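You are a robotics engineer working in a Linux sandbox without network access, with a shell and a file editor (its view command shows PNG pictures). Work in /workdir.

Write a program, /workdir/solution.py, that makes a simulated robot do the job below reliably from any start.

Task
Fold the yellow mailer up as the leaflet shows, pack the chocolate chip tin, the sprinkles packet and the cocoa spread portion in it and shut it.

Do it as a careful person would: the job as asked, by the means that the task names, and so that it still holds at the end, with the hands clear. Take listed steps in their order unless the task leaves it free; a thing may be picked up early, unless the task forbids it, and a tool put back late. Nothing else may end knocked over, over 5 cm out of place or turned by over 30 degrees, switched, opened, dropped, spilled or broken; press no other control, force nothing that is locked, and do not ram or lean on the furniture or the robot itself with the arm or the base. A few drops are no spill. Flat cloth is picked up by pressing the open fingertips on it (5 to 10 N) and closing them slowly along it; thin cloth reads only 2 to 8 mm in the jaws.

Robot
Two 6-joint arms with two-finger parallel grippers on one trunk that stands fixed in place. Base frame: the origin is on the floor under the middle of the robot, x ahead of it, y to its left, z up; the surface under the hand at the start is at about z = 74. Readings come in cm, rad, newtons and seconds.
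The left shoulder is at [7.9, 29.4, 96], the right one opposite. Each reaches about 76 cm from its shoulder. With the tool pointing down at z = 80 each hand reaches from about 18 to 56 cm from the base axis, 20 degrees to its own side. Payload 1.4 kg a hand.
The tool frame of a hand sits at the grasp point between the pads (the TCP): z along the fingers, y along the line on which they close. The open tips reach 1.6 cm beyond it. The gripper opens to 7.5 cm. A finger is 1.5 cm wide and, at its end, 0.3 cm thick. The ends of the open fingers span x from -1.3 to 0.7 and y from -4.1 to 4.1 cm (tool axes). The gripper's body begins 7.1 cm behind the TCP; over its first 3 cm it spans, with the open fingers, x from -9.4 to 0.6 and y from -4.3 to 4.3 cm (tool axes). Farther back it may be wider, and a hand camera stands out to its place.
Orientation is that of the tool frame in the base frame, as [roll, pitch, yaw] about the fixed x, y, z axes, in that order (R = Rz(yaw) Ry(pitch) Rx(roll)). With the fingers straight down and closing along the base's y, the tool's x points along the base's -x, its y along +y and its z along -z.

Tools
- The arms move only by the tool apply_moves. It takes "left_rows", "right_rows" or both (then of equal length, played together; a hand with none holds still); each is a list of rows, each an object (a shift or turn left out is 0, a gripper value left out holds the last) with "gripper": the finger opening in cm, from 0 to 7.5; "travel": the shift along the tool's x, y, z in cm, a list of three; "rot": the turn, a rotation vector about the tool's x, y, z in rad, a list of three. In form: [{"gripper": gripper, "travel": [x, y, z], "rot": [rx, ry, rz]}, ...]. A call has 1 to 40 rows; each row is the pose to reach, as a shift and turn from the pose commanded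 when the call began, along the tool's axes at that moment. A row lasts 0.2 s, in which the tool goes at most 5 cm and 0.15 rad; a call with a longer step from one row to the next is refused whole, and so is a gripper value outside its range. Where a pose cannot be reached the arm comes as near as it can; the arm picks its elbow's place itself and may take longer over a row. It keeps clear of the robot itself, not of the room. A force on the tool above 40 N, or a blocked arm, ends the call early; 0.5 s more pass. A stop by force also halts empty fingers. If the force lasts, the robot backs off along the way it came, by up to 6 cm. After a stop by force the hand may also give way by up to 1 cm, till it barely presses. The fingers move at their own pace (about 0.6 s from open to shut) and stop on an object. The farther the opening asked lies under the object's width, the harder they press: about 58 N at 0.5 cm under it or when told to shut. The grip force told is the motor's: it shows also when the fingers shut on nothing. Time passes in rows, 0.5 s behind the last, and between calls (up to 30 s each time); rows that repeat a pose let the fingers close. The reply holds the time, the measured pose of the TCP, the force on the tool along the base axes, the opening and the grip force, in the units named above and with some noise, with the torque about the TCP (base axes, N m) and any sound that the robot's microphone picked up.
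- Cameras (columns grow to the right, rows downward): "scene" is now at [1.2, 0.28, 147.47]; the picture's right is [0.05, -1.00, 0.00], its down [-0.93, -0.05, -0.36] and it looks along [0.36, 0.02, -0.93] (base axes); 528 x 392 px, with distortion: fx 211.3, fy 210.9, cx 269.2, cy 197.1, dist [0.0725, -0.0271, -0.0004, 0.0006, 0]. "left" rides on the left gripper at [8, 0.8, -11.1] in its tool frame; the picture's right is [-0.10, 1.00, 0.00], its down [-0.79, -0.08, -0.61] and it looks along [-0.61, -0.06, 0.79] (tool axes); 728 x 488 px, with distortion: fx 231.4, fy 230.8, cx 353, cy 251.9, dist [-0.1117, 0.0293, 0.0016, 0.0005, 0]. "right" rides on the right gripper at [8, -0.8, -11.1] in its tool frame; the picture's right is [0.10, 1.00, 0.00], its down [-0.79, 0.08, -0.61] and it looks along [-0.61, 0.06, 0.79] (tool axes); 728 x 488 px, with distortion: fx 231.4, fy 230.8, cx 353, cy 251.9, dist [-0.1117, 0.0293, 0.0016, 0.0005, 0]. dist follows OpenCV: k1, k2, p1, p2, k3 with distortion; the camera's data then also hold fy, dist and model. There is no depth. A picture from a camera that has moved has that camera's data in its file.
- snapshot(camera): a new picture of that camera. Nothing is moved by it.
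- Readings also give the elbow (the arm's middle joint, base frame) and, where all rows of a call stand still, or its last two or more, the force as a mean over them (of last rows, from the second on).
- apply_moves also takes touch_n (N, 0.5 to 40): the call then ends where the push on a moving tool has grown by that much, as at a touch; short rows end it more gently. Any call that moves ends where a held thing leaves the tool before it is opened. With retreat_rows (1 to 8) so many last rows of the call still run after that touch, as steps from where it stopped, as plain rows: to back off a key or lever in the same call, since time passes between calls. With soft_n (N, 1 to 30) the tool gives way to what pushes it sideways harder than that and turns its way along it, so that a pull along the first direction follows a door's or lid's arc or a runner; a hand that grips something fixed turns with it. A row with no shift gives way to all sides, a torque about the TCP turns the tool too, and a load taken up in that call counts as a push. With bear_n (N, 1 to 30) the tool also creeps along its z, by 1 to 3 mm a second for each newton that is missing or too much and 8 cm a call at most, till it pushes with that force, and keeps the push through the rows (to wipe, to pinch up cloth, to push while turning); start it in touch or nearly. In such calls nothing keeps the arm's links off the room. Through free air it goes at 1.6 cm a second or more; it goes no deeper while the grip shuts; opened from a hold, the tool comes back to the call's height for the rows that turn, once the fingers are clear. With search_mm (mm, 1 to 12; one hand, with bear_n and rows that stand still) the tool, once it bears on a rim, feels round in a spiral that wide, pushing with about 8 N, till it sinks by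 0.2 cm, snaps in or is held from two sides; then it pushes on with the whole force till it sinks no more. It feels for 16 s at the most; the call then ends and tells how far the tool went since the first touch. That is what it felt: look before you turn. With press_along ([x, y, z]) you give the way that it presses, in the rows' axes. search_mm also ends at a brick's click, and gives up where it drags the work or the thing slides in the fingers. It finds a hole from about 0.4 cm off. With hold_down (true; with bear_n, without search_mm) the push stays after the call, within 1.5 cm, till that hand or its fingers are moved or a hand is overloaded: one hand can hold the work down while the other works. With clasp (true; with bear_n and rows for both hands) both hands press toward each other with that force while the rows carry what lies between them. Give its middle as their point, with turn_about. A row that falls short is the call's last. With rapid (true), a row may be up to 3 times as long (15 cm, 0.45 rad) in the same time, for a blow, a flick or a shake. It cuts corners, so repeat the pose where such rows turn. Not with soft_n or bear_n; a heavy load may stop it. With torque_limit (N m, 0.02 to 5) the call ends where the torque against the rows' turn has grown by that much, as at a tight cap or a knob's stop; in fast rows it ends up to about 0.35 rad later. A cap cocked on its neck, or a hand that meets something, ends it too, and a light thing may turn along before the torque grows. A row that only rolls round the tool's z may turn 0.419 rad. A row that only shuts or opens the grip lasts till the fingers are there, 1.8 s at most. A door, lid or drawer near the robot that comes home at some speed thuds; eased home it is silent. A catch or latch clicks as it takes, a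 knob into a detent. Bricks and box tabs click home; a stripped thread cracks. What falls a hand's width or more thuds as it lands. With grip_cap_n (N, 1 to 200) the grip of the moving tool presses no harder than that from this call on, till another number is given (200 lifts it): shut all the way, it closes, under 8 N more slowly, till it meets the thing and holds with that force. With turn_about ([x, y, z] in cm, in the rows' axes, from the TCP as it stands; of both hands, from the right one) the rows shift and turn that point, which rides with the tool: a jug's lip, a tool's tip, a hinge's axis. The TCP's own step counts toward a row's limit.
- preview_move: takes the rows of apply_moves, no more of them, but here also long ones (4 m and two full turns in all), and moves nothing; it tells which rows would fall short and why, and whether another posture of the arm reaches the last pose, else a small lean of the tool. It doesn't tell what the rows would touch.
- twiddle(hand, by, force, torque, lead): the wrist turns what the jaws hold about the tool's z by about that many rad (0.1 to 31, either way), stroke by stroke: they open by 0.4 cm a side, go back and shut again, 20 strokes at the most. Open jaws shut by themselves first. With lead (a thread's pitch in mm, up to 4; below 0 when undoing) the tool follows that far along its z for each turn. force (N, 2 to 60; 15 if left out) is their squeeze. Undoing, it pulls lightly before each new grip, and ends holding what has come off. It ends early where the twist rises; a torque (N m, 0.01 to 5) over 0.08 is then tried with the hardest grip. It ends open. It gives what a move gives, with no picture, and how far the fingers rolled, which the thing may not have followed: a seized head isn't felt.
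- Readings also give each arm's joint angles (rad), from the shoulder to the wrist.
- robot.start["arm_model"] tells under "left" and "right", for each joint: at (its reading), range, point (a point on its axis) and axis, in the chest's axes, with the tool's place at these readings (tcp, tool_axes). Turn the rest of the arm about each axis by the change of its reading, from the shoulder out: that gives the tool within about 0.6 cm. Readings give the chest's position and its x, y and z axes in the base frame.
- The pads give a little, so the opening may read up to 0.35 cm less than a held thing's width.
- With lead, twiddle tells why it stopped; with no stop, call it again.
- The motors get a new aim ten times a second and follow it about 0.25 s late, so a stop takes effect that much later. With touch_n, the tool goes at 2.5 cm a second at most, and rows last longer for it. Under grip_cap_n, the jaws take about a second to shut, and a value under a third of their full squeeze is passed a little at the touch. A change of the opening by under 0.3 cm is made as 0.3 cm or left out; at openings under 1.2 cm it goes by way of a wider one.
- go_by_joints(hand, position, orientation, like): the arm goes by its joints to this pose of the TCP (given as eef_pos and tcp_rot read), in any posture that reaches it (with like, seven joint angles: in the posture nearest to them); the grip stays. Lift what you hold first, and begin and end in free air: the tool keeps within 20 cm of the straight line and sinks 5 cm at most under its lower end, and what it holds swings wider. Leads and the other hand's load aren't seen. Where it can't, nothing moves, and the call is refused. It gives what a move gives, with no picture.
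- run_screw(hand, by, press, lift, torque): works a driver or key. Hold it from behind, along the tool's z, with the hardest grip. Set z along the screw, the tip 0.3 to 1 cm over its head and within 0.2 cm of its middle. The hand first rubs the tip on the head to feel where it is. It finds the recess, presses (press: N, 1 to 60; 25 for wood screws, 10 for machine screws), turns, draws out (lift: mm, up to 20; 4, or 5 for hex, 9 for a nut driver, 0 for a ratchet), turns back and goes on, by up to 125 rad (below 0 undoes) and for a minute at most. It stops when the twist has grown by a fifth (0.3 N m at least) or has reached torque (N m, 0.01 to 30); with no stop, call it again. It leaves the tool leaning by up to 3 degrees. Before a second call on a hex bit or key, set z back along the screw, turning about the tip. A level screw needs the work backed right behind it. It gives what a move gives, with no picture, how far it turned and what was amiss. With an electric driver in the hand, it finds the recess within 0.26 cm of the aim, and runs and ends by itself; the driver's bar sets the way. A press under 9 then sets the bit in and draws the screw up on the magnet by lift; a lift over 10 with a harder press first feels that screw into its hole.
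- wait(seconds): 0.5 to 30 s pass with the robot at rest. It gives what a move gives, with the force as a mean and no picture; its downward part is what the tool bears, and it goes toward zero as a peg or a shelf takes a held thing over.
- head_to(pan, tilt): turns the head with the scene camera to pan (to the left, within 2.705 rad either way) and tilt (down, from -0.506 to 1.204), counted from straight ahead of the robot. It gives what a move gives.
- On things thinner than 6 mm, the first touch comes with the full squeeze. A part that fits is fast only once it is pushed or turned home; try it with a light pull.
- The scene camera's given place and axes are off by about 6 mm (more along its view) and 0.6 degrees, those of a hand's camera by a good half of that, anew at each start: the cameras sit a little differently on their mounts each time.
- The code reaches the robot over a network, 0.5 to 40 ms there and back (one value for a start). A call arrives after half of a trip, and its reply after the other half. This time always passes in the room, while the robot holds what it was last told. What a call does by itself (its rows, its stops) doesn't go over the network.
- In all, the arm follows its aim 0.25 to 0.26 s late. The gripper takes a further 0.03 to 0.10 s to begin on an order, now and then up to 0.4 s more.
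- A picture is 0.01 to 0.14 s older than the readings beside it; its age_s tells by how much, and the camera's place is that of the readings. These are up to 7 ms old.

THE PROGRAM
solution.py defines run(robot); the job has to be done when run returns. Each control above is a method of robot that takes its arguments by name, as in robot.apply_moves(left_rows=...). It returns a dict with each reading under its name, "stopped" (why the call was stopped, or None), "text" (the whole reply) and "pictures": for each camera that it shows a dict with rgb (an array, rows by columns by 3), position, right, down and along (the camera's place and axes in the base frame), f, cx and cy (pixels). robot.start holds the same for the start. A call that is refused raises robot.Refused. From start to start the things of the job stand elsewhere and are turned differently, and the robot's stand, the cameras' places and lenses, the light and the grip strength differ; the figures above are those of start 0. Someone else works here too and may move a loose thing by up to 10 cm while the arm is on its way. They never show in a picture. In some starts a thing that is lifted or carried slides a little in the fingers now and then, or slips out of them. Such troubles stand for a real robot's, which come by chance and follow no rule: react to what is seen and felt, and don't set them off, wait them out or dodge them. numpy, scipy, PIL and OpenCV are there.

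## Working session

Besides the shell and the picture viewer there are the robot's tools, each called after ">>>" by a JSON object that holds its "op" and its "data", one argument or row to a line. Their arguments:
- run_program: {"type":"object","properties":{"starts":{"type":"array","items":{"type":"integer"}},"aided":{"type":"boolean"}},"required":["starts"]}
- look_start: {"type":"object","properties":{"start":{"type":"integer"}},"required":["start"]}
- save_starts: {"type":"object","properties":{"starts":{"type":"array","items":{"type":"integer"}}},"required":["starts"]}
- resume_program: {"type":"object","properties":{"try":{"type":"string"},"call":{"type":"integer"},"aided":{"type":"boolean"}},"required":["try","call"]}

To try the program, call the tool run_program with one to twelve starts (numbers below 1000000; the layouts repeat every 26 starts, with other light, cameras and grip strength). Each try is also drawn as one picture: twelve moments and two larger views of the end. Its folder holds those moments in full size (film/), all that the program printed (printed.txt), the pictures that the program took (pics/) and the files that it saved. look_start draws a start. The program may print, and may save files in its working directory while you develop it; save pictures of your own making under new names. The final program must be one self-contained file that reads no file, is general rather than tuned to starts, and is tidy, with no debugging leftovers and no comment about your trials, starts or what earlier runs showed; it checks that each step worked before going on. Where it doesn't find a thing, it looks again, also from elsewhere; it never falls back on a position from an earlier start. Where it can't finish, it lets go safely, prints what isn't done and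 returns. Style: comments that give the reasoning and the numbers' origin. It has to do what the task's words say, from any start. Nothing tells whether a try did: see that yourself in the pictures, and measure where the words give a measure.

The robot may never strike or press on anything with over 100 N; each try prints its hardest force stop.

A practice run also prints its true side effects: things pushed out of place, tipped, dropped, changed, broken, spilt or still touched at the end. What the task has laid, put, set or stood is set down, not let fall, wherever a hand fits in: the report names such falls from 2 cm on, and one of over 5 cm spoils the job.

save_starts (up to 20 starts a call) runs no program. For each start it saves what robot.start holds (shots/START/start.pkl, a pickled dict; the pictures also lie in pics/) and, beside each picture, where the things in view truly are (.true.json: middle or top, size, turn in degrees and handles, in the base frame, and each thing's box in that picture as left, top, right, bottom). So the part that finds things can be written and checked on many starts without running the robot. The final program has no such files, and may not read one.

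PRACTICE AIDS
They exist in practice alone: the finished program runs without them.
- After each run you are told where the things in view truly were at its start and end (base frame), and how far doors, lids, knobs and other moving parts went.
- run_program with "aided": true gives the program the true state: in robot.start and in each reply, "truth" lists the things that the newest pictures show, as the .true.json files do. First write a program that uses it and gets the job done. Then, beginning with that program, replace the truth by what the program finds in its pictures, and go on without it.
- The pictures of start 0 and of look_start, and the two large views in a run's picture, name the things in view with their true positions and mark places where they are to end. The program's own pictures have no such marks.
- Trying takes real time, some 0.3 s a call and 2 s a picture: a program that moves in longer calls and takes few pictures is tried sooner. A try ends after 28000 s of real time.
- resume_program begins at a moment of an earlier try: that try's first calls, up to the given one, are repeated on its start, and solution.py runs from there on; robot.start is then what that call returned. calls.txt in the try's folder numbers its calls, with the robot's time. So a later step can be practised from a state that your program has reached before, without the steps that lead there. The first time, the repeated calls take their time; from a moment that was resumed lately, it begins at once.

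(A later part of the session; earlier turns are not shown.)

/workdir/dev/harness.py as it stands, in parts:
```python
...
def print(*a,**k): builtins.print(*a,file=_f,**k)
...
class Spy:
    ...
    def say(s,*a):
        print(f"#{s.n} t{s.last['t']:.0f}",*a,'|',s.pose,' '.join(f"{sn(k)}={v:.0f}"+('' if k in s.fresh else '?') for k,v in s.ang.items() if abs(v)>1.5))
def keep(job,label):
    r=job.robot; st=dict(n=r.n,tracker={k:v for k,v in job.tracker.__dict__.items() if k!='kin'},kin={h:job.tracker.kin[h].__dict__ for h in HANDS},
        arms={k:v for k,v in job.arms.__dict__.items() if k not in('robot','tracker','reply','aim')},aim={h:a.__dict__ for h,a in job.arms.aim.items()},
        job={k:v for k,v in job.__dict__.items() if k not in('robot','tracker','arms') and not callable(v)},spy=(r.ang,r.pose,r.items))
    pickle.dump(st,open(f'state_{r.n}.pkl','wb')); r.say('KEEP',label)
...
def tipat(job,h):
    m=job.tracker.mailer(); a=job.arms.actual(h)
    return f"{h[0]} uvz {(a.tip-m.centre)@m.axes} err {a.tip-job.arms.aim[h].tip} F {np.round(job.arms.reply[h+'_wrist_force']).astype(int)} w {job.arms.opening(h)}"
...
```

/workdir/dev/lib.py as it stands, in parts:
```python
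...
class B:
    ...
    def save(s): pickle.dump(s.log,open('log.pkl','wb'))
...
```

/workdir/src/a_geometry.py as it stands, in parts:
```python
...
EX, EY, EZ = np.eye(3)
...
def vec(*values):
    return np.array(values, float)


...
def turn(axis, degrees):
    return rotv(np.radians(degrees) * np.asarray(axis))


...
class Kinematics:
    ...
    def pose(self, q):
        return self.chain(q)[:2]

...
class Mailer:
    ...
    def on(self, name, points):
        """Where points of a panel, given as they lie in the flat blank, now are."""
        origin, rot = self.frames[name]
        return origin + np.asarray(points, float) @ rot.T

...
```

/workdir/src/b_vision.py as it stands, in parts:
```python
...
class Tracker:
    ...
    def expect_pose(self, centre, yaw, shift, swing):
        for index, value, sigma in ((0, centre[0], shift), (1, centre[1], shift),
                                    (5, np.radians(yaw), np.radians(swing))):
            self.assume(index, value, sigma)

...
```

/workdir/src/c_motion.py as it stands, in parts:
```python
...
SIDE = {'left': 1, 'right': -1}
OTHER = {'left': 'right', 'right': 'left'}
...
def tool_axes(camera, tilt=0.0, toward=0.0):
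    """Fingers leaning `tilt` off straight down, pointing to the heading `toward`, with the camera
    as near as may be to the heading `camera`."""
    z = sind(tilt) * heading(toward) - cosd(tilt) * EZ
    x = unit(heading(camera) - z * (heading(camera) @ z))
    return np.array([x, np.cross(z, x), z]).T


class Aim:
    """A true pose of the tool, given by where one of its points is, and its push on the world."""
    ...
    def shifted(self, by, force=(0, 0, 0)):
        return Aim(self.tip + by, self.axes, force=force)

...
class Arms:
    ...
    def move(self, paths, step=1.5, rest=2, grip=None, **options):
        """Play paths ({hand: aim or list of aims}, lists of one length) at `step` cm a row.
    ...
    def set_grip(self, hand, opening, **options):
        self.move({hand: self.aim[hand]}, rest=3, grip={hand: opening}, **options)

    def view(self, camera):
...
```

```bash
cd /workdir && cat dev/harness.py dev/build.sh dev/o.sh dev/x7.py dev/x9.py dev/x10.py dev/x11.py dev/sim.py dev/mont.py
```

```text
# ---- dev harness
import pickle,base64,builtins,traceback,time
np.set_printoptions(precision=2,suppress=True,linewidth=200)
_f=open('out.txt','w',buffering=1)
def print(*a,**k): builtins.print(*a,file=_f,**k)
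SH={'right front ear':('front ear',1),'left front ear':('front ear',-1),'right back ear':('back ear',1),'left back ear':('back ear',-1),'front wall':'front','back wall':'back','right outer wall':('outer',1),'left outer wall':('outer',-1),'right wall top':('rim',1),'left wall top':('rim',-1),'right inner wall':('inner',1),'left inner wall':('inner',-1),'lid':'lid','tuck flap':'flap','right lid wing':('wing',1),'left lid wing':('wing',-1)}
def sn(k): return k if isinstance(k,str) else {'front ear':'fe','back ear':'be','outer':'o','rim':'t','inner':'i','wing':'w'}[k[0]]+'-+'[k[1]>0]
WATCH=True
class Spy:
    def __init__(s,robot): s._r=robot; s.start=robot.start; s.n=0; s.log=[]; s.Refused=robot.Refused; s.ang={}; s.fresh=set(); s.pose=None; s.items={}; s.note(robot.start); s.job=None; s.last=robot.start
    def note(s,r):
        if r.get('truth'): s.fresh=set()
        for t in r.get('truth') or []:
            if t['name']=='yellow mailer': s.pose=(t['centre'],t['yaw'],t['tilt'])
            elif t['name'][14:] in SH and 'now' in t: s.ang[SH[t['name'][14:]]]=t['now']; s.fresh.add(SH[t['name'][14:]])
            elif 'centre' in t: s.items[t['name']]=t
    def __getattr__(s,name):
        def call(**k):
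            old=s.pose; r=getattr(s._r,name)(**k); s.n+=1; s.note(r)
            if WATCH and old and (np.hypot(*(np.array(old[0])-s.pose[0])[:2])>.45 or abs(old[1]-s.pose[1])>2):
                fr=[f.name for f in traceback.extract_stack()[:-1] if f.name not in('g','play','run','trial','<module>')][-3:]; print('   moved',s.n,fr,s.pose)
            extra=[l for l in r.get('text','').split('\n') if l and not l.startswith(('t:','left_','right_','left j','right j','chest','head'))]
            if name in('apply_moves','go_by_joints') and (extra or r['stopped']): print('   !',s.n,r['stopped'],extra)
            if name=='apply_moves' and s.job:
                A=s.job.arms; A.reply=r; B=[body(s.job.tracker.kin[h],h,A.actual(h).p,A.actual(h).axes,A.opening(h)) for h in HANDS]; g=gap(*B)
                if g[0]<1.5: print('   hands close',s.n,float(g[0]),*g[1:])
            if name=='snapshot' and s.job:
                T=s.job.tracker; c=k['camera']; A=s.job.arms
                s.log.append(dict(n=s.n,camera=c,joints=None if c=='scene' else (A.joints(c),A.aim[c].force),x=T.x.copy(),cov=T.cov.copy(),ang=dict(s.ang),fresh=set(s.fresh),pose=s.pose,items=dict(s.items),hands={h:(A.actual(h).p,A.actual(h).axes,A.opening(h)) for h in HANDS}))
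            if 't' in r: s.last=r
            return r
        return call
    def say(s,*a):
        print(f"#{s.n} t{s.last['t']:.0f}",*a,'|',s.pose,' '.join(f"{sn(k)}={v:.0f}"+('' if k in s.fresh else '?') for k,v in s.ang.items() if abs(v)>1.5))
def keep(job,label):
    r=job.robot; st=dict(n=r.n,tracker={k:v for k,v in job.tracker.__dict__.items() if k!='kin'},kin={h:job.tracker.kin[h].__dict__ for h in HANDS},
        arms={k:v for k,v in job.arms.__dict__.items() if k not in('robot','tracker','reply','aim')},aim={h:a.__dict__ for h,a in job.arms.aim.items()},
        job={k:v for k,v in job.__dict__.items() if k not in('robot','tracker','arms') and not callable(v)},spy=(r.ang,r.pose,r.items))
    pickle.dump(st,open(f'state_{r.n}.pkl','wb')); r.say('KEEP',label)
def begin(robot):
    r=Spy(robot)
    if not RESUME: job=Job(r); r.job=job; return job
    st=pickle.loads(base64.b64decode(RESUME)); r.n=st['n']; r.ang,r.pose,r.items=st['spy']; r.note(robot.start)
    def mk(c,d): o=c.__new__(c); o.__dict__.update(d); return o
    T=mk(Tracker,st['tracker']); T.kin={h:mk(Kinematics,d) for h,d in st['kin'].items()}
    A=mk(Arms,st['arms']); A.robot,A.tracker,A.reply=r,T,robot.start; A.aim={h:mk(Aim,d) for h,d in st['aim'].items()}
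    job=mk(Job,st['job']); job.robot,job.tracker,job.arms=r,T,A; r.job=job; return job
def use_truth(job,pose=False):
    r=job.robot
    for k in r.fresh: job.tracker.expect_angle(k,r.ang[k],.5)
    if pose: job.tracker.expect_pose(r.pose[0],r.pose[1],.5,1)
def est(job,*a):
    m=job.tracker.mailer(); job.robot.say(*a,'est',m.centre[:2],round(wrap(m.yaw),1),' '.join(f"{sn(k)}={v:.0f}" for k,v in m.angles.items() if abs(v)>2.5))
def tipat(job,h):
    m=job.tracker.mailer(); a=job.arms.actual(h)
    return f"{h[0]} uvz {(a.tip-m.centre)@m.axes} err {a.tip-job.arms.aim[h].tip} F {np.round(job.arms.reply[h+'_wrist_force']).astype(int)} w {job.arms.opening(h)}"
def trace(job,*names):
    for n in names:
        def mk(f,n):
            def g(*a,**k):
                x=f(*a,**k); est(job,n,*[y for y in a if isinstance(y,(str,int))]); return x
            return g
        setattr(job,n,mk(getattr(job,n),n))
def run(robot):
    job=begin(robot)
    try: trial(job)
    except Exception: print('\n'.join(l for l in traceback.format_exc().split('\n')[-14:] if '~~' not in l and '^^' not in l))
    job.robot.say('end'); pickle.dump(job.robot.log,open('log.pkl','wb'))
#!/bin/sh
# dev/build.sh dev/xN.py [RUNPREFIX CALL]
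cd /workdir; cat src/*.py dev/body.py dev/harness.py $1 > solution.py
if [ -n "$2" ]; then echo "RESUME='$(base64 -w0 runs/$2*/state_$3.pkl)'" >> solution.py; else echo "RESUME=None" >> solution.py; fi
python3 -c "import ast;ast.parse(open('solution.py').read())"
#!/bin/sh
cd /workdir; for d in $(ls -d runs/* | tail -${1:-1}); do echo "== $d"; cat $d/out.txt; done
def trial(job):
    global WATCH; WATCH=False
    A,T,r=job.arms,job.tracker,job.robot
    trace(job,'carry','fold_front','fold_back','bring_blank')
    def wait(**k):
        x=r.__getattr__('wait')(**k); A.view('right'); A.view('scene'); r.say('held',tipat(job,'right')); return x
    r.wait=wait
    job.calibrate(); job.bring_blank(vec(job.edge+9.3,0,0),-90); keep(job,'flat')
    job.fold_front(); job.stand_by('right'); job.look('left','scene')
    job.carry(vec(51,4,0),90,-1); keep(job,'O2')
    job.fold_back(); job.stand_by('right'); job.look('left','scene'); keep(job,'back')
    job.carry(vec(max(42,job.edge+5),0,0),-90,1); job.stand_by('left'); job.look('scene'); keep(job,'O1')
def trial(job):
    A,T,r=job.arms,job.tracker,job.robot
    trace(job,'fold_ear','hold_wall','leave_wall')
    w0=r.wait
    def wait(**k):
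        x=r.__getattr__('wait')(**k); A.view(H[0]); r.say('held',tipat(job,H[0])); return x
    r.wait=wait
    use_truth(job)
    for hand in ('right','left'):
        H=[hand]; o=OTHER[hand]
        job.hold_wall(o); keep(job,'hold')
        job.fold_ear(hand,'front ear'); job.look(hand); est(job)
        job.fold_ear(hand,'back ear'); job.look(hand); est(job)
        job.stand_by(hand); job.leave_wall(o,-6.5*SIDE[o]); job.stand_by(o); job.look('scene'); est(job)
    keep(job,'ears')
def side(job,hand,V=-2.4,see=True):
    A,T,r=job.arms,job.tracker,job.robot; o=OTHER[hand]; s=-SIDE[hand]; m=job.mailer; ahead=m.yaw+90
    def lean(t): return tool_axes(ahead+180,t,ahead+90*s)@turn(EY,-12)
    def bent(a,phi): return m.bent({('outer',s):a,('rim',s):phi/2,('inner',s):phi/2})
    def up(R,w): return pad(np.sign(R[:,1]@heading(ahead+90*s)),w)
    def show(*a):
        if see: A.view(hand)
        r.say(*a,tipat(job,hand))
    hold=A.aim[o]
    A.swing({hand:Aim(m.at(s*24,V,3),lean(50))},grip={hand:SHUT})
    A.move({o:hold.shifted(4*EZ+.5*heading(ahead))},step=1)
    A.move({hand:[Aim(m.at(s*u,V,z),lean(50)) for u,z in((23,.7),(20.3,.7),(20.3,2))]},step=1); show('under')
    A.move({o:hold,hand:Aim(m.at(s*20,V,2.2),lean(50))},step=1); show('down')
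    def arc(angles): return [Aim(bent(a,0).on(('inner',s),vec(s*20.2,V,-np.interp(a,[0,40,60],[1.5,.5,.3]))),lean(50)) for a in angles]
    A.move({hand:arc((20,30,40,50,60,70,80,90,80,65,50,35,25))+[Aim(m.at(s*23,V,3),lean(50))]}); show('pre')
    T.expect_angle(('outer',s),r.ang['outer',s],3); T.expect_angle('back',r.ang['back'],3)
    job.straighten_back(hand); show('straight')
    A.swing({hand:Aim(m.at(s*23,V,3),lean(50))},grip={hand:SHUT}); keep(job,'ready')
    roll(job,hand,V,see)
def roll(job,hand,V=-2.4,see=True):
    A,T,r=job.arms,job.tracker,job.robot; o=OTHER[hand]; s=-SIDE[hand]; m=job.mailer; ahead=m.yaw+90
    def lean(t): return tool_axes(ahead+180,t,ahead+90*s)@turn(EY,-12)
    def bent(a,phi): return m.bent({('outer',s):a,('rim',s):phi/2,('inner',s):phi/2})
    def up(R,w): return pad(np.sign(R[:,1]@heading(ahead+90*s)),w)
    def show(*a):
        if see: A.view(hand)
        r.say(*a,tipat(job,hand))
    path=[];ws=[]
    for a in(20,30,40,50,60,70,80,90):
        w=np.interp(a,[50,90],[0,6.2]); gap=np.interp(a,[0,40,60],[1.5,.5,.3])
        path.append(Aim(bent(a,0).on(('inner',s),vec(s*20.2,V,-gap)),lean(50),up(lean(50),w))); ws.append(w)
    A.move({hand:path},grip={hand:ws},step=1); show('up')
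    path=[Aim(bent(90,p).on(('inner',s),vec(s*20.2,V,-.15)),lean(50),up(lean(50),6.2)) for p in(15,30,45,60,75)]
    A.move({hand:path},step=1); show('75')
    def wedge(p):
        b=bent(90,p); P=b.on(('inner',s),vec(s*20.2,V,-.08)); Q=b.on(('outer',s),vec(s*11.5,V,-.08)); d=P-Q; w=np.linalg.norm(d)
        return Aim((P+Q)/2,lean(np.degrees(np.arcsin(d[2]/w)) if p<170 else 0)),w
    for ps in((90,105,120),(135,150,165)):
        path,ws=zip(*map(wedge,ps)); A.move({hand:list(path)},grip={hand:ws},step=.7); show(ps)
    A.move({hand:wedge(180)[0]},grip={hand:0},rest=5); show('pinch')
    A.set_grip(hand,2.5); show('open')
    A.move({hand:A.aim[hand].shifted(7*EZ)}); show('off')
def trial(job):
    A,T,r=job.arms,job.tracker,job.robot
    use_truth(job,True); T.expect_angle('back',64,2); T.expect_angle('lid',0,2); job.look('scene')
    job.hold_wall('right'); T.expect_pose(r.pose[0],r.pose[1],.1,1); keep(job,'hold')
    side(job,'left')
    job.stand_by('left'); job.leave_wall('right',5); job.stand_by('right'); job.look('scene'); keep(job,'side')
def draw_lid(job,hand,angle=99):
    self=job; s, mailer = -SIDE[hand], self.mailer
    ahead = mailer.yaw + 90
    axes = tool_axes(ahead + 100 * s, 55, ahead + 70 * s)
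    far = pad(np.sign(axes[:, 1] @ heading(ahead)), OPEN)
    def at(angle, u, point=TIP):
        return Aim(mailer.bent({'back': angle}).on(('wing', s), vec(s * u, 18.5, 0)), axes, point)
    now = mailer.angles['back']
    self.arms.swing({hand: at(now, 17.5)}, grip={hand: OPEN})
    self.arms.move({hand: [at(now, 12), at(now, 11.5, far), at(angle, 11.5, far)]}, rest=2)
    return [at(82, 12), at(82, 17.5)]
def trial(job):
    hand='left'; V=-2.4
    A,T,r=job.arms,job.tracker,job.robot; o=OTHER[hand]; s=-SIDE[hand]; m=job.mailer; ahead=m.yaw+90
    def lean(t): return tool_axes(ahead+180,t,ahead+90*s)@turn(EY,-12)
    def bent(a,phi): return m.bent({('outer',s):a,('rim',s):min(phi*.8,90),('inner',s):phi-min(phi*.8,90)})
    def up(R,w): return pad(np.sign(R[:,1]@heading(ahead+90*s)),w)
    def show(*a): A.view(hand); r.say(*a,tipat(job,hand))
    path=[];ws=[]
    for a in(20,30,40,50,60,70,80,90):
        w=np.interp(a,[50,90],[0,6.2]); gap=np.interp(a,[0,40,60],[1.5,.5,.3])
        path.append(Aim(bent(a,0).on(('inner',s),vec(s*20.2,V,-gap)),lean(50),up(lean(50),w))); ws.append(w)
    def over(p): return Aim(bent(90,p).on(('inner',s),vec(s*20.2,V,-.15)),lean(50),up(lean(50),6.2))
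    A.move({hand:path},grip={hand:ws},step=1)
    A.move({hand:[over(p) for p in(15,30,45,60,75)]},step=1); show('75')
    def wedge(p):
        b=bent(90,p); P=b.on(('inner',s),vec(s*20.2,V,-.08)); Q=b.on(('outer',s),vec(s*11.5,V,-.08)); d=P-Q; w=np.linalg.norm(d)
        return Aim((P+Q)/2,lean(np.degrees(np.arcsin(d[2]/w)) if p<170 else 0)),w
    a,w=wedge(100); A.move({hand:a},grip={hand:w},step=.7); show(100)
    job.leave_wall(o,5); show('free')
    out=draw_lid(job,o); A.view(o); show('lid'); keep(job,'lid')
    for ps in((110,),(120,),(135,),(150,),(165,)):
        path,ws=zip(*map(wedge,ps)); A.move({hand:list(path)},grip={hand:ws},step=.7); show(ps)
    A.move({hand:wedge(180)[0]},grip={hand:0},rest=5); show('pinch'); keep(job,'pinch')
    A.set_grip(hand,2.5); show('open')
# offline Job with no robot, for checking reach and clearance
import pickle,glob,json
for f in sorted(glob.glob('src/*.py')): exec(open(f).read())
np.set_printoptions(precision=2,suppress=True,linewidth=200)
class R0:
    start=pickle.load(open('shots/14/start.pkl','rb'))
job=Job(R0); A,T=job.arms,job.tracker
for h in HANDS: a=stand_by_aim(h); A.goal[h]=T.joints_for(h,a.p,a.axes)[0]; A.aim[h]=a
def box(x,y,yaw,**k):
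    ang=dict.fromkeys(HINGES,0.)
    for n,v in k.items():
        n={'fe':'front ear','be':'back ear'}.get(n,n)
        for hh in HINGES:
            if hh==n or hh[0]==n: ang[hh]=v
    return Mailer(vec(x,y,74.075),turn(EZ,yaw),ang)
def gaps(h,aim,w,m,skip=()):
    q,room=T.joints_for(h,aim.p,aim.axes); P,r=A.balls(h,q,w); out={}
    for name,panel in PANELS.items():
        if name in skip: continue
        o,R=m.frames[name]; l=(P-o)@R; d=np.hypot(np.maximum((l@panel.normals.T-panel.offsets).max(1),0),l[:,2])-r
        if d.min()<1.2: out[name if isinstance(name,str) else name[0]+'-+'[name[1]>0]]=(round(float(d.min()),1),int(d.argmin()))
    t=(P[:,2]-r-74).min(); pl=(np.hypot(np.maximum(P[:,0]-16.3,0),np.maximum(P[:,2]-86,0))-r).min()
    return f"room {room:.2f} table {t:.1f}"+(f" plate {pl:.1f}" if pl<3 else '')+f" {out}"
def between(al,wl,ar,wr):
    (P,r),(Q,s)=[A.balls(h,T.joints_for(h,a.p,a.axes)[0],w) for h,a,w in(('left',al,wl),('right',ar,wr))]
    d=np.linalg.norm(P[:,None]-Q,axis=-1)-r[:,None]-s; return round(d.min(),1),np.unravel_index(d.argmin(),d.shape)
def standoff(m,name,pt,R,w,sign=-1):
    """aim with tip at pt of the panel, moved off along the normal till the fingers just touch"""
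    o,F=m.frames[name]; P=PANELS[name]; B=hand_balls(w)[:16]; n=F[:,2]*sign
    aim=Aim(m.on(name,pt),R); l=(aim.p+B[:,:3]@R.T-o)@F
    be=np.maximum((l@P.normals.T-P.offsets).max(1),0); ok=be<B[:,3]
    off=(np.sqrt(np.maximum(B[:,3]**2-be**2,0))-sign*l[:,2])[ok].max()
    return aim.shifted(off*n),off
def clear(h,aim,w,m,own=(),oth=None):
    q,room=T.joints_for(h,aim.p,aim.axes); P,r=A.balls(h,q,w); best=(9,'')
    for name,panel in PANELS.items():
        o,R=m.frames[name]; l=(P-o)@R; d=np.hypot(np.maximum((l@panel.normals.T-panel.offsets).max(1),0),l[:,2])-r
        if name in own: d=d[16:]
        if d.min()<best[0]: best=(round(float(d.min()),1),name)
    t=(P[:,2]-r-74)[2:].min()
    if t<best[0]: best=(round(t,1),'table')
    if oth is not None:
        d=(np.linalg.norm(P[:,None]-oth[0],axis=-1)-r[:,None]-oth[1]).min()-1
        if d<best[0]: best=(round(d,1),'arm')
    return room,best
import sys,glob
from PIL import Image
def mont(files,out='v/a.png',cols=2,scale=1.0,rot=True):
    ims=[]
    for f in files:
        im=Image.open(f).convert('RGB')
        if rot and ('left' in f or 'right' in f): im=im.rotate(180)
        if 'scene' in f: im=im.crop((120,60,420,261)).resize((728,488),Image.LANCZOS)
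        ims.append(im.resize((int(728*scale),int(488*scale)),Image.LANCZOS))
    w,h=ims[0].size
    W=Image.new('RGB',(w*cols,h*((len(ims)+cols-1)//cols)))
    for i,im in enumerate(ims): W.paste(im,((i%cols)*w,(i//cols)*h))
    W.save(out)
if __name__=='__main__':
    run=sorted(glob.glob(f'runs/{sys.argv[1]}*'))[0] if sys.argv[1]!='-' else sorted(glob.glob('runs/*'))[-1]
    cols=int(sys.argv[2]); sc=float(sys.argv[3])
    al=[f for f in sorted(glob.glob(run+'/pics/*.png')) if '/000_' not in f]
    fs=[al[int(i)] for i in sys.argv[4:]] if len(sys.argv)>4 else al
    print([f.split('/')[-1] for f in fs]); mont(fs,cols=cols,scale=sc)
```

```bash
cd /workdir && sed -n 268,292p src/b_vision.py; ls runs | tail -12; cat runs/040_start6/out.txt | tail -30; cat runs/039*/out.txt; ls v | head -50
```

```text
        sigma = np.hypot(0.5, 0.05 / pixel_size)
        return jac[good], error[good], sigma[good], reach[good], owner[good]

    def fit(self, views):
        """Fit the state to the card's edges, searching ever closer to them."""
        prior, knowledge, cov = self.x.copy(), np.linalg.inv(self.cov), self.cov
        for share, widest in ((1, 36), (0.4, 24), (0.15, 16), (0.05, 10), (0.01, 6), (0, 4), (0, 4)):
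            mailer = self.mailer()
            found = [self.edge_errors(view, mailer, share * self.cov + cov * (share < 1), widest)
                     for view in views]
            jac, error, sigma, reach, owner = (np.concatenate(a) for a in zip(*found))
            step, scale = np.zeros(self.SIZE), np.maximum(sigma, reach / 4)
            for _ in range(8):
                # Neighbouring points err alike, so about five count as one.
                weight = 0.2 / (scale ** 2 + (error - jac @ step) ** 2)
                info = knowledge + (jac.T * weight) @ jac
                step = np.linalg.solve(info, jac.T @ (weight * error) + knowledge @ (prior - self.x))
            self.x, cov = self.x + step, np.linalg.inv(info)
        self.cov = (cov + cov.T) / 2
        for view in views:
            self.place(view)
        return int((abs(error - jac @ step) < 2 * scale).sum())


def card_evidence(view):
031_start4
032_start4
033_start4
034_start4
035_start4
036_start4
037_start4
038_start4
039_start4
040_start14
040_start6
040_start9
#21 t61 bring_blank -90 est [44.52  0.38] -89.6  | ([44.6, 0.5, 74.1], -90.0, 0) 
#21 t61 KEEP flat | ([44.6, 0.5, 74.1], -90.0, 0) 
#33 t91 held r uvz [5.16 0.9  3.84] err [-0.94 -0.17  0.1 ] F [-6 -4  5] w 7.49 | ([44.9, 0.6, 74.1], -88.0, 0) fe+=-5 fe-=-5 front=140
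#35 t97 fold_front est [44.5   0.38] -89.7 front=83 | ([44.9, 0.4, 74.1], -89.0, 0) front=83
#62 t146 carry 90 -1 est [50.91  4.07] 90.2 front=84 | ([50.9, 4.1, 74.1], 90.0, 0) front=83
#62 t146 KEEP O2 | ([50.9, 4.1, 74.1], 90.0, 0) front=83
#76 t191 held r uvz [ 2.9  -2.02  6.39] err [0.39 0.89 1.98] F [-4 -3  3] w 7.46 | ([50.9, 4.1, 74.1], 90.0, 0) front=83 be-=-7 be+=-7 back=144 lid=2
#78 t196 fold_back est [50.9   4.07] 90.1 front=84 back=84 | ([50.9, 4.1, 74.1], 90.0, 0) front=83 back=84
#81 t204 KEEP back | ([50.9, 4.1, 74.1], 90.0, 0) front=83 back=84
#104 t247 carry -90 1 est [42.15  0.04] -90.8 front=84 back=82 lid=4 | ([42.1, 0.1, 74.1], -91.0, 0) front=83 back=77
#106 t253 KEEP O1 | ([42.1, 0.1, 74.1], -91.0, 0) front=83? back=77?
#106 t253 end | ([42.1, 0.1, 74.1], -91.0, 0) front=83? back=77?
#169 t394 75 l uvz [-7.39 -2.59  5.1 ] err [-0.19  0.19  0.  ] F [0 2 2] w 6.2 | ([41.9, 0.0, 74.3], -90.0, 2) fe+=84 fe-=90? front=89 o-=90 t-=57 i-=14 be+=77 back=73 be-=98 w-=13
#171 t395 100 l uvz [-7.04 -2.36  4.32] err [ 0.04 -0.3   0.63] F [-1  1  0] w 5.81 | ([41.9, -0.1, 74.3], -90.0, 1) fe+=84 fe-=90? front=89 o-=90 t-=51 i-=43 be+=77 back=73 be-=97 w-=13
#174 t398 free l uvz [-7.07 -2.34  4.3 ] err [ 0.06 -0.27  0.61] F [0 1 0] w 5.81 | ([42.0, -0.1, 74.1], -90.0, 0) fe+=84 fe-=90 front=83 o-=90 t-=52 i-=40 be+=77 back=73 be-=96 w-=13
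   moved 177 ['_run_code', 'draw_lid', 'move'] ([41.2, -0.3, 74.1], -97.0, 0)
#179 t413 lid l uvz [-7.1  -2.31  4.27] err [ 0.09 -0.24  0.58] F [-1  0  0] w 5.81 | ([41.2, -0.3, 74.1], -97.0, 0) fe+=84 fe-=90 front=82 o-=90 t-=53 i-=39 be+=77 back=73? be-=90 w-=10 w+=3
#179 t413 KEEP lid | ([41.2, -0.3, 74.1], -97.0, 0) fe+=84 fe-=90 front=82 o-=90 t-=53 i-=39 be+=77 back=73? be-=90 w-=10 w+=3
#181 t414 (110,) l uvz [-7.   -2.27  3.88] err [ 0.13 -0.42  0.56] F [-1  0 -1] w 5.3 | ([41.1, -0.6, 74.1], -98.0, 0) fe+=84 fe-=90 front=82 o-=90 t-=62 i-=41 be+=77 back=73? be-=90 w-=10 w+=2
#183 t416 (120,) l uvz [-7.11 -2.24  3.73] err [ 0.16 -0.46  0.75] F [-2  1  1] w 4.62 | ([41.1, -0.6, 74.1], -98.0, 0) fe+=84 fe-=90 front=83 o-=90 t-=67 i-=44 be+=77 back=73? be-=90 w-=10 w+=2
#185 t417 (135,) l uvz [-7.39 -2.18  2.94] err [ 0.22 -0.5   0.4 ] F [-1  1  1] w 3.74 | ([41.0, -0.8, 74.1], -98.0, 0) fe+=84 fe-=90 front=83 o-=90 t-=80 i-=53 be+=77 back=73? be-=90 w-=10 w+=2
#187 t418 (150,) l uvz [-7.83 -2.23  2.5 ] err [ 0.17 -0.48  0.3 ] F [-1  1  2] w 2.73 | ([41.0, -0.6, 74.1], -98.0, 0) fe+=84 fe-=90 front=84 o-=90 t-=87 i-=61 be+=77 back=73? be-=90 w-=10 w+=2
   moved 188 ['_run_module_as_main', '_run_code', 'move'] ([41.4, -1.4, 74.4], -101.0, 2)
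   ! 188 None ['the left forearm leant on something, up to 5 N']
#189 t420 (165,) l uvz [-7.4  -1.41  3.09] err [ 1.   -1.41  1.1 ] F [0 0 2] w 1.63 | ([41.4, -1.4, 74.4], -101.0, 2) fe+=84 fe-=89 front=84 o-=89 t-=87 i-=82 be+=77 back=73? be-=90 w-=10 lid=2
   ! 190 None ['the left forearm leant on something, up to 12 N']
#191 t422 pinch l uvz [-7.07 -1.37  3.57] err [ 1.03 -2.28  1.66] F [-3 -6  4] w 1.41 | ([41.5, -1.7, 74.7], -101.0, 4) fe+=84 fe-=89 front=84 o-=89 t-=87 i-=82 be+=77 back=73? be-=90 w-=10 lid=2 w+=2
#191 t422 KEEP pinch | ([41.5, -1.7, 74.7], -101.0, 4) fe+=84 fe-=89 front=84 o-=89 t-=87 i-=82 be+=77 back=73? be-=90 w-=10 lid=2 w+=2
   moved 192 ['_run_code', 'set_grip', 'move'] ([39.9, -1.2, 74.2], -114.0, 0)
   ! 192 None ['the left forearm leant on something, up to 12 N']
#193 t423 open l uvz [-7.89 -1.05  2.96] err [ 1.35 -1.46  1.06] F [0 0 1] w 2.51 | ([39.9, -1.2, 74.2], -114.0, 0) fe+=84? fe-=89 front=84 o-=89 t-=83 i-=81 be+=77 back=90 be-=90 w-=10 lid=2 w+=-3
#193 t423 end | ([39.9, -1.2, 74.2], -114.0, 0) fe+=84? fe-=89 front=84 o-=89 t-=83 i-=81 be+=77 back=90 be-=90 w-=10 lid=2 w+=-3
a.png
all.png
b.png
cams017.pkl
```

View /workdir/start0/pics/000_scene.png

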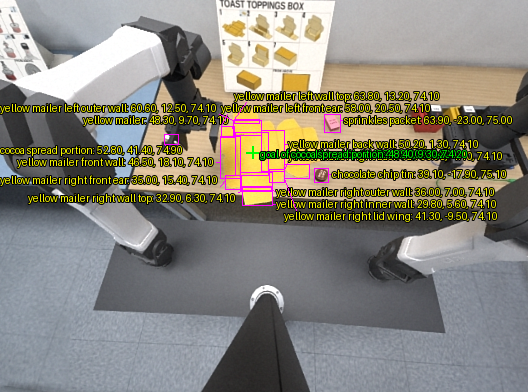

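```bash
cd /workdir && cat > dev/x12.py <<'EOF'
def trial(job):
    hand='left'; V=-2.4
    A,T,r=job.arms,job.tracker,job.robot; o=OTHER[hand]; s=-SIDE[hand]
    T.expect_pose(r.pose[0],r.pose[1],.1,1); m=job.mailer; ahead=m.yaw+90
    def lean(t): return tool_axes(ahead+180,t,ahead+90*s)@turn(EY,-25)
    def bent(a,phi): return m.bent({('outer',s):a,('rim',s):min(phi*.65,90),('inner',s):phi-min(phi*.65,90)})
    def show(*a): A.view(hand); r.say(*a,tipat(job,hand))
    def wedge(p):
        b=bent(90,p); P=b.on(('inner',s),vec(s*20.2,V,-.08)); Q=b.on(('outer',s),vec(s*11.5,V,-.08)); d=P-Q; w=np.linalg.norm(d)
        return Aim((P+Q)/2,lean(np.degrees(np.arcsin(d[2]/w)) if p<170 else 0)),w
    for ps in((110,120,),(135,150,),(165,)):
        path,ws=zip(*map(wedge,ps)); A.move({hand:list(path)},grip={hand:ws},step=.7); show(ps)
    A.move({hand:wedge(180)[0]},grip={hand:0},rest=5); show('pinch'); keep(job,'pinch')
    A.set_grip(hand,2.5); show('open')
    A.move({hand:A.aim[hand].shifted(7*EZ-2*EX)}); show('off'); A.view('scene')
    print(r.last['text'])
EOF
sh dev/build.sh dev/x12.py 039 179
```

```text
(no output)
```

>>> {"op": "resume_program", "data": {
  "try": "runs/039_start4",
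  "call": 179,
  "aided": true
}}

```text
start 4: the program ran to its end; ended at 424 s after 13 calls; force stops 0; side effects: tb box right dust is still touched; tb box left side is still touched; tb box left inner is still touched; picture: runs/041_start4/film.png
truly, at the start (base frame, cm): yellow mailer middle [42.9, 2.3, 74.1], turned -93.0 degrees; chocolate chip tin middle [49.0, -20.5, 75.1], turned -142.0 degrees; yellow mailer inside top [43.3, 2.3, 74.2], turned -93.0 degrees; sprinkles packet middle [42.1, -30.5, 75.0], turned 30.0 degrees; cocoa spread portion middle [40.4, 35.2, 74.9], turned -142.0 degrees; yellow mailer right front ear middle [33.8, -9.0, 74.1], turned to -0.0 degrees (shut 90.0, open 0.0); yellow mailer right wall top middle [42.0, -13.5, 74.1], turned to 0.0 degrees (shut 90.0, open 0.0); yellow mailer right outer wall middle [42.2, -10.2, 74.1], turned to -0.0 degrees (shut 90.0, open 0.0); yellow mailer right inner wall middle [41.8, -16.6, 74.1], turned to 0.0 degrees (shut 90.0, open 0.0); yellow mailer left front ear middle [35.1, 14.6, 74.1], turned to -0.0 degrees (shut 90.0, open 0.0); yellow mailer front wall middle [34.3, 2.8, 74.1], turned to 0.0 degrees (shut 90.0, open 0.0); yellow mailer left outer wall middle [43.6, 14.9, 74.1], turned to -0.0 degrees (shut 90.0, open 0.0); yellow mailer left wall top middle [43.8, 18.2, 74.1], turned to 0.0 degrees (shut 90.0, open 0.0); yellow mailer left inner wall middle [44.0, 21.3, 74.1], turned to 0.0 degrees (shut 90.0, open 0.0); yellow mailer right back ear middle [50.7, -9.9, 74.1], turned to 0.0 degrees (shut 90.0, open 0.0); yellow mailer back wall middle [51.5, 1.9, 74.1], turned to -0.0 degrees (shut 90.0, open 0.0)
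truly, at the end (base frame, cm): yellow mailer middle [36.3, 1.6, 78.0], turned -107.0 degrees; chocolate chip tin middle [46.0, -26.3, 75.1], turned -101.0 degrees; yellow mailer inside top [36.6, 1.5, 77.9], turned -107.0 degrees; sprinkles packet middle [34.2, -29.9, 75.0], turned 27.0 degrees; cocoa spread portion middle [40.4, 35.2, 74.9], turned -142.0 degrees; yellow mailer right lid wing middle [42.7, -12.8, 84.9], turned to 1.5 degrees (shut 90.0, open 0.0); yellow mailer left inner wall middle [39.9, 8.3, 82.1], turned to 88.5 degrees (shut 90.0, open 0.0); yellow mailer left outer wall middle [40.2, 10.1, 81.7], turned to 88.4 degrees (shut 90.0, open 0.0); yellow mailer left wall top middle [41.2, 9.4, 84.5], turned to 63.4 degrees (shut 90.0, open 0.0); yellow mailer left back ear middle [43.1, 9.1, 80.3], turned to 89.3 degrees (shut 90.0, open 0.0); yellow mailer front wall middle [32.0, 2.3, 83.0], turned to 83.3 degrees (shut 90.0, open 0.0); yellow mailer right back ear middle [37.4, -9.2, 78.3], turned to 76.9 degrees (shut 90.0, open 0.0); yellow mailer lid middle [46.0, -2.3, 85.8], turned to 1.2 degrees (shut 90.0, open 0.0); yellow mailer left lid wing middle [48.9, 8.2, 87.3], turned to 10.3 degrees (shut 90.0, open 0.0); yellow mailer right front ear middle [31.4, -7.4, 81.2], turned to 83.8 degrees (shut 90.0, open 0.0); yellow mailer back wall middle [42.5, -0.4, 78.3], turned to 85.9 degrees (shut 90.0, open 0.0)
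truly, parts that move: yellow mailer right front ear turns from 90 (shut) to 0 (open) degrees: -0 at the start, -0 to 84.4 on the way, 83.8 at the end; yellow mailer right wall top turns from 90 (shut) to 0 (open) degrees: 0 at the start, -0.2 to 0 on the way, -0.2 at the end; yellow mailer right outer wall turns from 90 (shut) to 0 (open) degrees: -0 at the start, -0 to 0.6 on the way, 0.3 at the end; yellow mailer right inner wall turns from 90 (shut) to 0 (open) degrees: 0 at the start, 0 to 0.2 on the way, 0.2 at the end; yellow mailer left front ear turns from 90 (shut) to 0 (open) degrees: -0 at the start, -0 to 90 on the way, 89.2 at the end; yellow mailer front wall turns from 90 (shut) to 0 (open) degrees: 0 at the start, 0 to 89.5 on the way, 83.3 at the end; yellow mailer left outer wall turns from 90 (shut) to 0 (open) degrees: -0 at the start, -0 to 90.4 on the way, 88.4 at the end; yellow mailer left wall top turns from 90 (shut) to 0 (open) degrees: 0 at the start, 0 to 83.9 on the way, 63.4 at the end
```

```bash
cd /workdir && sh dev/o.sh; python3 dev/mont.py - 3 0.6
```

```text
== runs/041_start4
#181 t414 (110, 120) l uvz [-7.2  -2.14  3.67] err [ 0.21 -0.41  0.64] F [-1  0  0] w 4.71 | ([41.2, -0.7, 74.1], -99.0, 0) fe+=84 fe-=90 front=83 o-=90 t-=66 i-=47 be+=77 back=73? be-=90 w-=10 w+=2
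#183 t416 (135, 150) l uvz [-7.64 -1.93  2.7 ] err [ 0.38 -0.73  0.5 ] F [-1  1  2] w 2.75 | ([41.0, -0.8, 74.1], -100.0, 0) fe+=84 fe-=90 front=83 o-=90 t-=78 i-=69 be+=77 back=73? be-=90 w-=10
#185 t418 (165,) l uvz [-8.54 -2.17  2.11] err [ 0.2  -0.29  0.12] F [-2  1  1] w 1.5 | ([40.8, -0.5, 74.1], -101.0, 0) fe+=84 fe-=89 front=84 o-=89 t-=84 i-=84 be+=77 back=73? be-=89 w-=10
   moved 186 ['_run_module_as_main', '_run_code', 'move'] ([41.4, -0.4, 74.2], -98.0, 1)
#187 t420 pinch l uvz [-9.   -2.2   2.06] err [ 0.15 -0.37  0.16] F [-2  1  1] w 0.55 | ([41.4, -0.4, 74.2], -98.0, 1) fe+=84 fe-=90 front=84 o-=90 t-=69 i-=111 be+=77 back=73? be-=90 w-=10 w+=6
#187 t420 KEEP pinch | ([41.4, -0.4, 74.2], -98.0, 1) fe+=84 fe-=90 front=84 o-=90 t-=69 i-=111 be+=77 back=73? be-=90 w-=10 w+=6
   moved 188 ['_run_code', 'set_grip', 'move'] ([40.7, 0.4, 74.1], -103.0, 0)
#189 t422 open l uvz [-9.12 -2.18  1.93] err [ 0.19 -0.25  0.03] F [-2  1  0] w 2.6 | ([40.7, 0.4, 74.1], -103.0, 0) fe+=84 fe-=89 front=83 o-=89 t-=66 i-=91 be+=77 back=84 be-=89 w-=10?
   moved 190 ['_run_module_as_main', '_run_code', 'move'] ([36.3, 1.6, 78.0], -107.0, 25)
#191 t424 off l uvz [-9.24 -4.71  8.8 ] err [-0.29  0.17 -0.1 ] F [ 0  0 -2] w 2.33 | ([36.3, 1.6, 78.0], -107.0, 25) fe+=84 fe-=89? front=83 o-=88 t-=63 i-=88 be+=77 back=86 be-=89 w-=10
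t: 424.1
left_eef_pos: [36.99, 8.92, 85.12]
left_tcp_rot: [-3.093, 0.479, 3.081]
left_wrist_force: [-0.3, 0.0, -1.8]
left_mean force: [-0.05, 0.37, -1.62]
left_moment: [0.01, 0.01, -0.02]
left_width: 2.33
left_grasp_force: 0.6
left_joint angles: [0.634, 0.271, 0.0, 2.075, 0.361, 1.78, 0.515]
left_elbow: [13.3, 24.61, 121.41]
right_eef_pos: [42.28, -12.98, 85.53]
right_tcp_rot: [2.346, -0.607, 2.285]
right_wrist_force: [1.6, -0.8, -1.1]
right_mean force: [2.0, -0.97, -1.16]
right_moment: [0.03, 0.03, 0.03]
right_width: 7.5
right_grasp_force: 0.1
right_joint angles: [0.044, 0.515, 0.0, 2.204, -0.075, 0.712, 1.395]
right_elbow: [20.98, -29.3, 118.99]
left joints allow a turn about the tool's z of: [2.618, -1.571]
chest position: [-0.0, -0.0, 95.99]
chest axes: [[1.0, 0.0, 0.0], [0.0, 1.0, 0.0], [0.0, 0.0, 1.0]]
head pan, tilt: [0.105, 1.066]
#192 t424 end | ([36.3, 1.6, 78.0], -107.0, 25) fe+=84 fe-=89? front=83 o-=88 t-=63 i-=88 be+=77 back=86 be-=89 w-=10
['222_left.png', '224_left.png', '226_left.png', '228_left.png', '230_left.png', '232_left.png', '234_left.png', '235_scene.png']
```

```bash
cd /workdir && python3 - <<'EOF'
from PIL import Image
import glob
fs=sorted(glob.glob('runs/041*/pics/2*_left.png'))
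W=Image.new('RGB',(1500,1000))
for i,k in enumerate([1,2,3,4,5,6]):
    im=Image.open(fs[k]).convert('RGB').crop((230,120,480,287)).rotate(180).resize((750,500),Image.LANCZOS).resize((500,333))
    im=Image.open(fs[k]).convert('RGB').crop((230,100,480,350)).rotate(180).resize((500,500),Image.LANCZOS)
    W.paste(im,((i%3)*500,(i//3)*500))
W.save('v/a.png')
EOF
```

```text
(no output)
```

View /workdir/v/a.png

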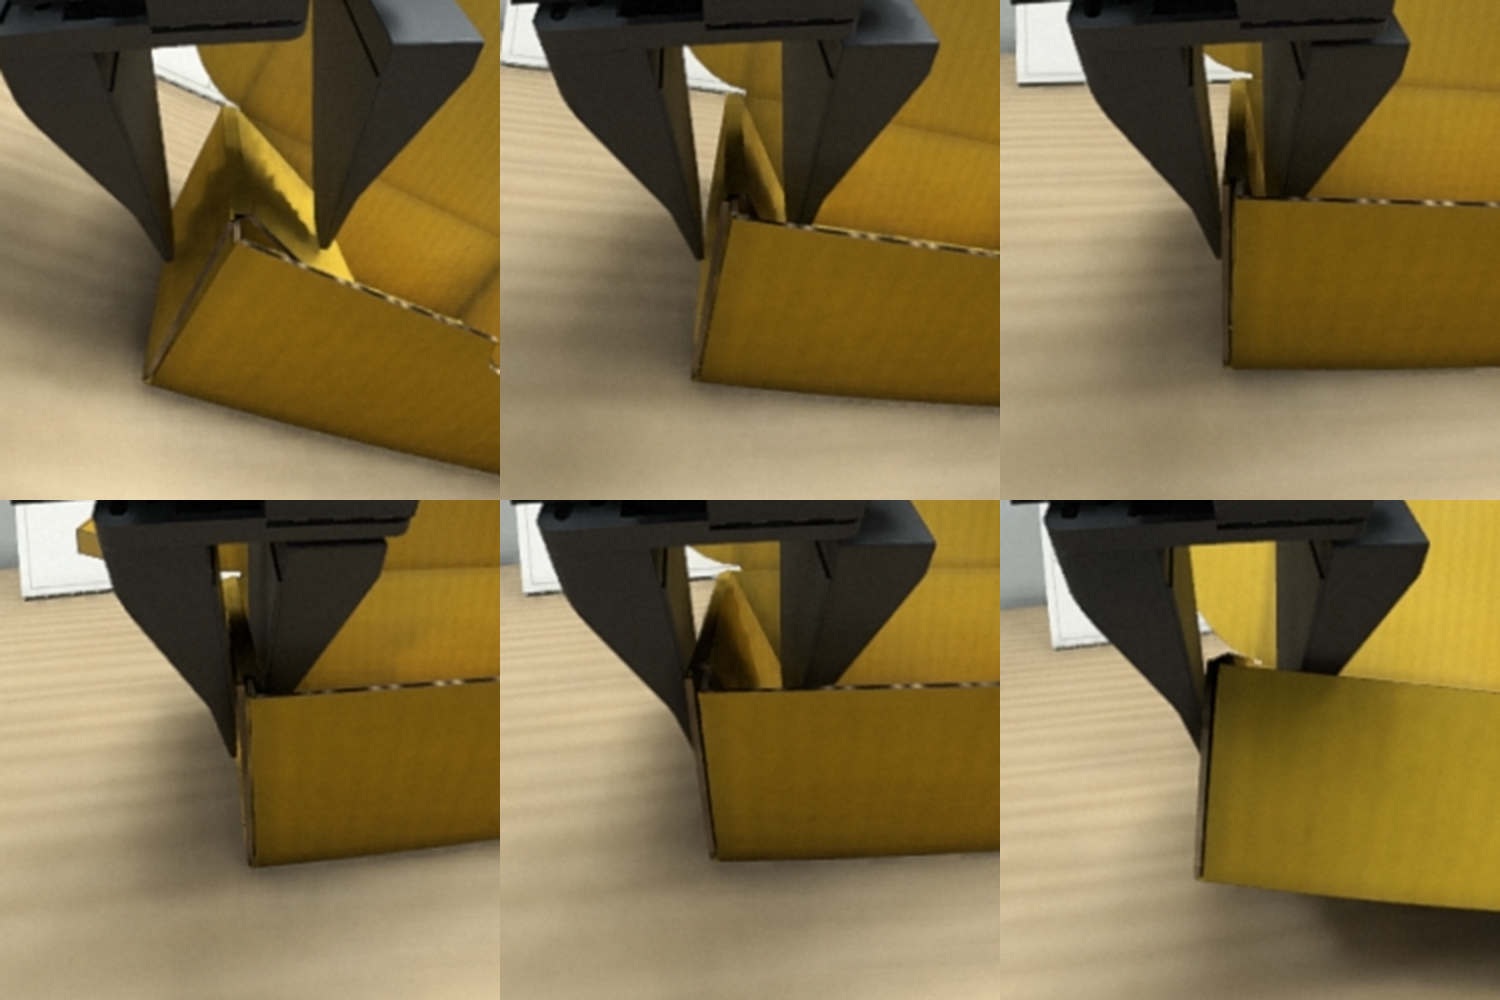

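```bash
cd /workdir && python3 - <<'EOF'
import json
d=json.load(open('shots/4/pics/000_scene.true.json')) if __import__('os').path.exists('shots/4/pics/000_scene.true.json') else None
for t in (d if isinstance(d,list) else d.get('things',d)): print(t)
EOF
cat > dev/x12.py <<'EOF'
def trial(job):
    hand='left'; V=-2.4
    A,T,r=job.arms,job.tracker,job.robot; o=OTHER[hand]; s=-SIDE[hand]
    T.expect_pose(r.pose[0],r.pose[1]-2,.1,1); m=job.mailer; ahead=m.yaw+90
    def lean(t): return tool_axes(ahead+180,t,ahead+90*s)@turn(EY,-25)
    def bent(a,phi): return m.bent({('outer',s):a,('rim',s):min(phi*.65,90),('inner',s):phi-min(phi*.65,90)})
    def show(*a): r.say(*a,tipat(job,hand),r.last[hand+'_grasp_force'])
    def wedge(p):
        b=bent(90,p); P=b.on(('inner',s),vec(s*np.interp(p,[120,165],[20.2,19.2]),V,-.08)); Q=b.on(('outer',s),vec(s*np.interp(p,[120,165],[11.5,12.5]),V,-.08)); d=P-Q; w=np.linalg.norm(d)
        return Aim((P+Q)/2,lean(np.degrees(np.arcsin(d[2]/w)) if p<170 else 0)),w
    for ps in((110,120,),(135,150,),(165,)):
        path,ws=zip(*map(wedge,ps)); A.move({hand:list(path)},grip={hand:ws},step=.7); A.view(hand); show(ps)
    keep(job,'165')
    a=wedge(180)[0]
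    A.move({hand:a},grip={hand:0},rest=5,grip_cap_n=4); show('pinch')
    for dz in(.4,.8,1.2,1.6):
        A.move({hand:a.shifted(-dz*EZ,-4*EZ)},rest=3); show(dz)
    A.view(hand); keep(job,'down')
    A.set_grip(hand,3.5); A.view(hand); show('open')
EOF
sh dev/build.sh dev/x12.py 039 179
```

```text
{'name': 'yellow mailer', 'centre': [42.9, 2.3, 74.1], 'size': [19.1, 11.2, 0.2], 'yaw': -93.0, 'tilt': 0, 'foot_top_z': [74.0, 74.2], 'box': [247, 180, 304, 215]}
{'name': 'chocolate chip tin', 'centre': [49.0, -20.5, 75.1], 'size': [5.0, 5.0, 2.2], 'yaw': -142.0, 'tilt': 0, 'foot_top_z': [74.0, 76.2], 'box': [334, 188, 344, 194]}
{'name': 'yellow mailer inside', 'top': [43.3, 2.3, 74.2], 'size': [15.2, 8.6], 'yaw': -93.0}
{'name': 'sprinkles packet', 'centre': [42.1, -30.5, 75.0], 'size': [4.0, 6.5, 2.0], 'yaw': 30.0, 'tilt': 0, 'foot_top_z': [74.0, 76.0], 'box': [360, 198, 385, 217]}
{'name': 'cocoa spread portion', 'centre': [40.4, 35.2, 74.9], 'size': [4.2, 5.6, 1.8], 'yaw': -142.0, 'tilt': 0, 'foot_top_z': [74.0, 75.8], 'box': [172, 183, 190, 200]}
{'name': 'yellow mailer right front ear', 'centre': [33.8, -9.0, 74.1], 'handles': [[34.1, -10.9, 74.1]], 'moves': 'turns', 'axis': [-1.0, 0.06, 0.0], 'pivot': [33.7, -6.5, 74.1], 'now': -0.0, 'shut_open': [90.0, 0.0], 'box': [299, 215, 316, 232]}
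{'name': 'yellow mailer right wall top', 'centre': [42.0, -13.5, 74.1], 'moves': 'turns', 'axis': [-1.0, 0.06, 0.0], 'pivot': [42.0, -13.2, 74.1], 'now': 0.0, 'shut_open': [90.0, 0.0], 'box': [319, 190, 323, 217]}
{'name': 'yellow mailer right outer wall', 'centre': [42.2, -10.2, 74.1], 'moves': 'turns', 'axis': [-1.0, 0.06, 0.0], 'pivot': [42.4, -7.2, 74.1], 'now': -0.0, 'shut_open': [90.0, 0.0], 'box': [301, 187, 321, 218]}
{'name': 'yellow mailer right inner wall', 'centre': [41.8, -16.6, 74.1], 'handles': [[41.7, -18.8, 74.1]], 'moves': 'turns', 'axis': [-1.0, 0.06, 0.0], 'pivot': [42.0, -13.7, 74.1], 'now': 0.0, 'shut_open': [90.0, 0.0], 'box': [320, 191, 340, 220]}
{'name': 'yellow mailer left front ear', 'centre': [35.1, 14.6, 74.1], 'handles': [[35.6, 16.5, 74.1]], 'moves': 'turns', 'axis': [1.0, -0.06, 0.0], 'pivot': [34.8, 12.2, 74.1], 'now': -0.0, 'shut_open': [90.0, 0.0], 'box': [229, 204, 247, 222]}
{'name': 'yellow mailer front wall', 'centre': [34.3, 2.8, 74.1], 'moves': 'turns', 'axis': [0.06, 1.0, 0.0], 'pivot': [37.3, 2.7, 74.1], 'now': 0.0, 'shut_open': [90.0, 0.0], 'box': [244, 206, 301, 231]}
{'name': 'yellow mailer left outer wall', 'centre': [43.6, 14.9, 74.1], 'moves': 'turns', 'axis': [1.0, -0.06, 0.0], 'pivot': [43.4, 11.9, 74.1], 'now': -0.0, 'shut_open': [90.0, 0.0], 'box': [229, 178, 253, 206]}
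{'name': 'yellow mailer left wall top', 'centre': [43.8, 18.2, 74.1], 'moves': 'turns', 'axis': [1.0, -0.06, 0.0], 'pivot': [43.8, 17.9, 74.1], 'now': 0.0, 'shut_open': [90.0, 0.0], 'box': [228, 188, 233, 203]}
{'name': 'yellow mailer left inner wall', 'centre': [44.0, 21.3, 74.1], 'handles': [[44.1, 23.5, 74.1]], 'moves': 'turns', 'axis': [1.0, -0.06, 0.0], 'pivot': [43.8, 18.4, 74.1], 'now': 0.0, 'shut_open': [90.0, 0.0], 'box': [212, 175, 234, 203]}
{'name': 'yellow mailer right back ear', 'centre': [50.7, -9.9, 74.1], 'handles': [[50.2, -11.8, 74.1]], 'moves': 'turns', 'axis': [-1.0, 0.06, 0.0], 'pivot': [51.0, -7.5, 74.1], 'now': 0.0, 'shut_open': [90.0, 0.0], 'box': [304, 174, 319, 188]}
{'name': 'yellow mailer back wall', 'centre': [51.5, 1.9, 74.1], 'moves': 'turns', 'axis': [-0.06, -1.0, 0.0], 'pivot': [48.5, 2.0, 74.1], 'now': -0.0, 'shut_open': [90.0, 0.0], 'box': [253, 166, 306, 187]}
```

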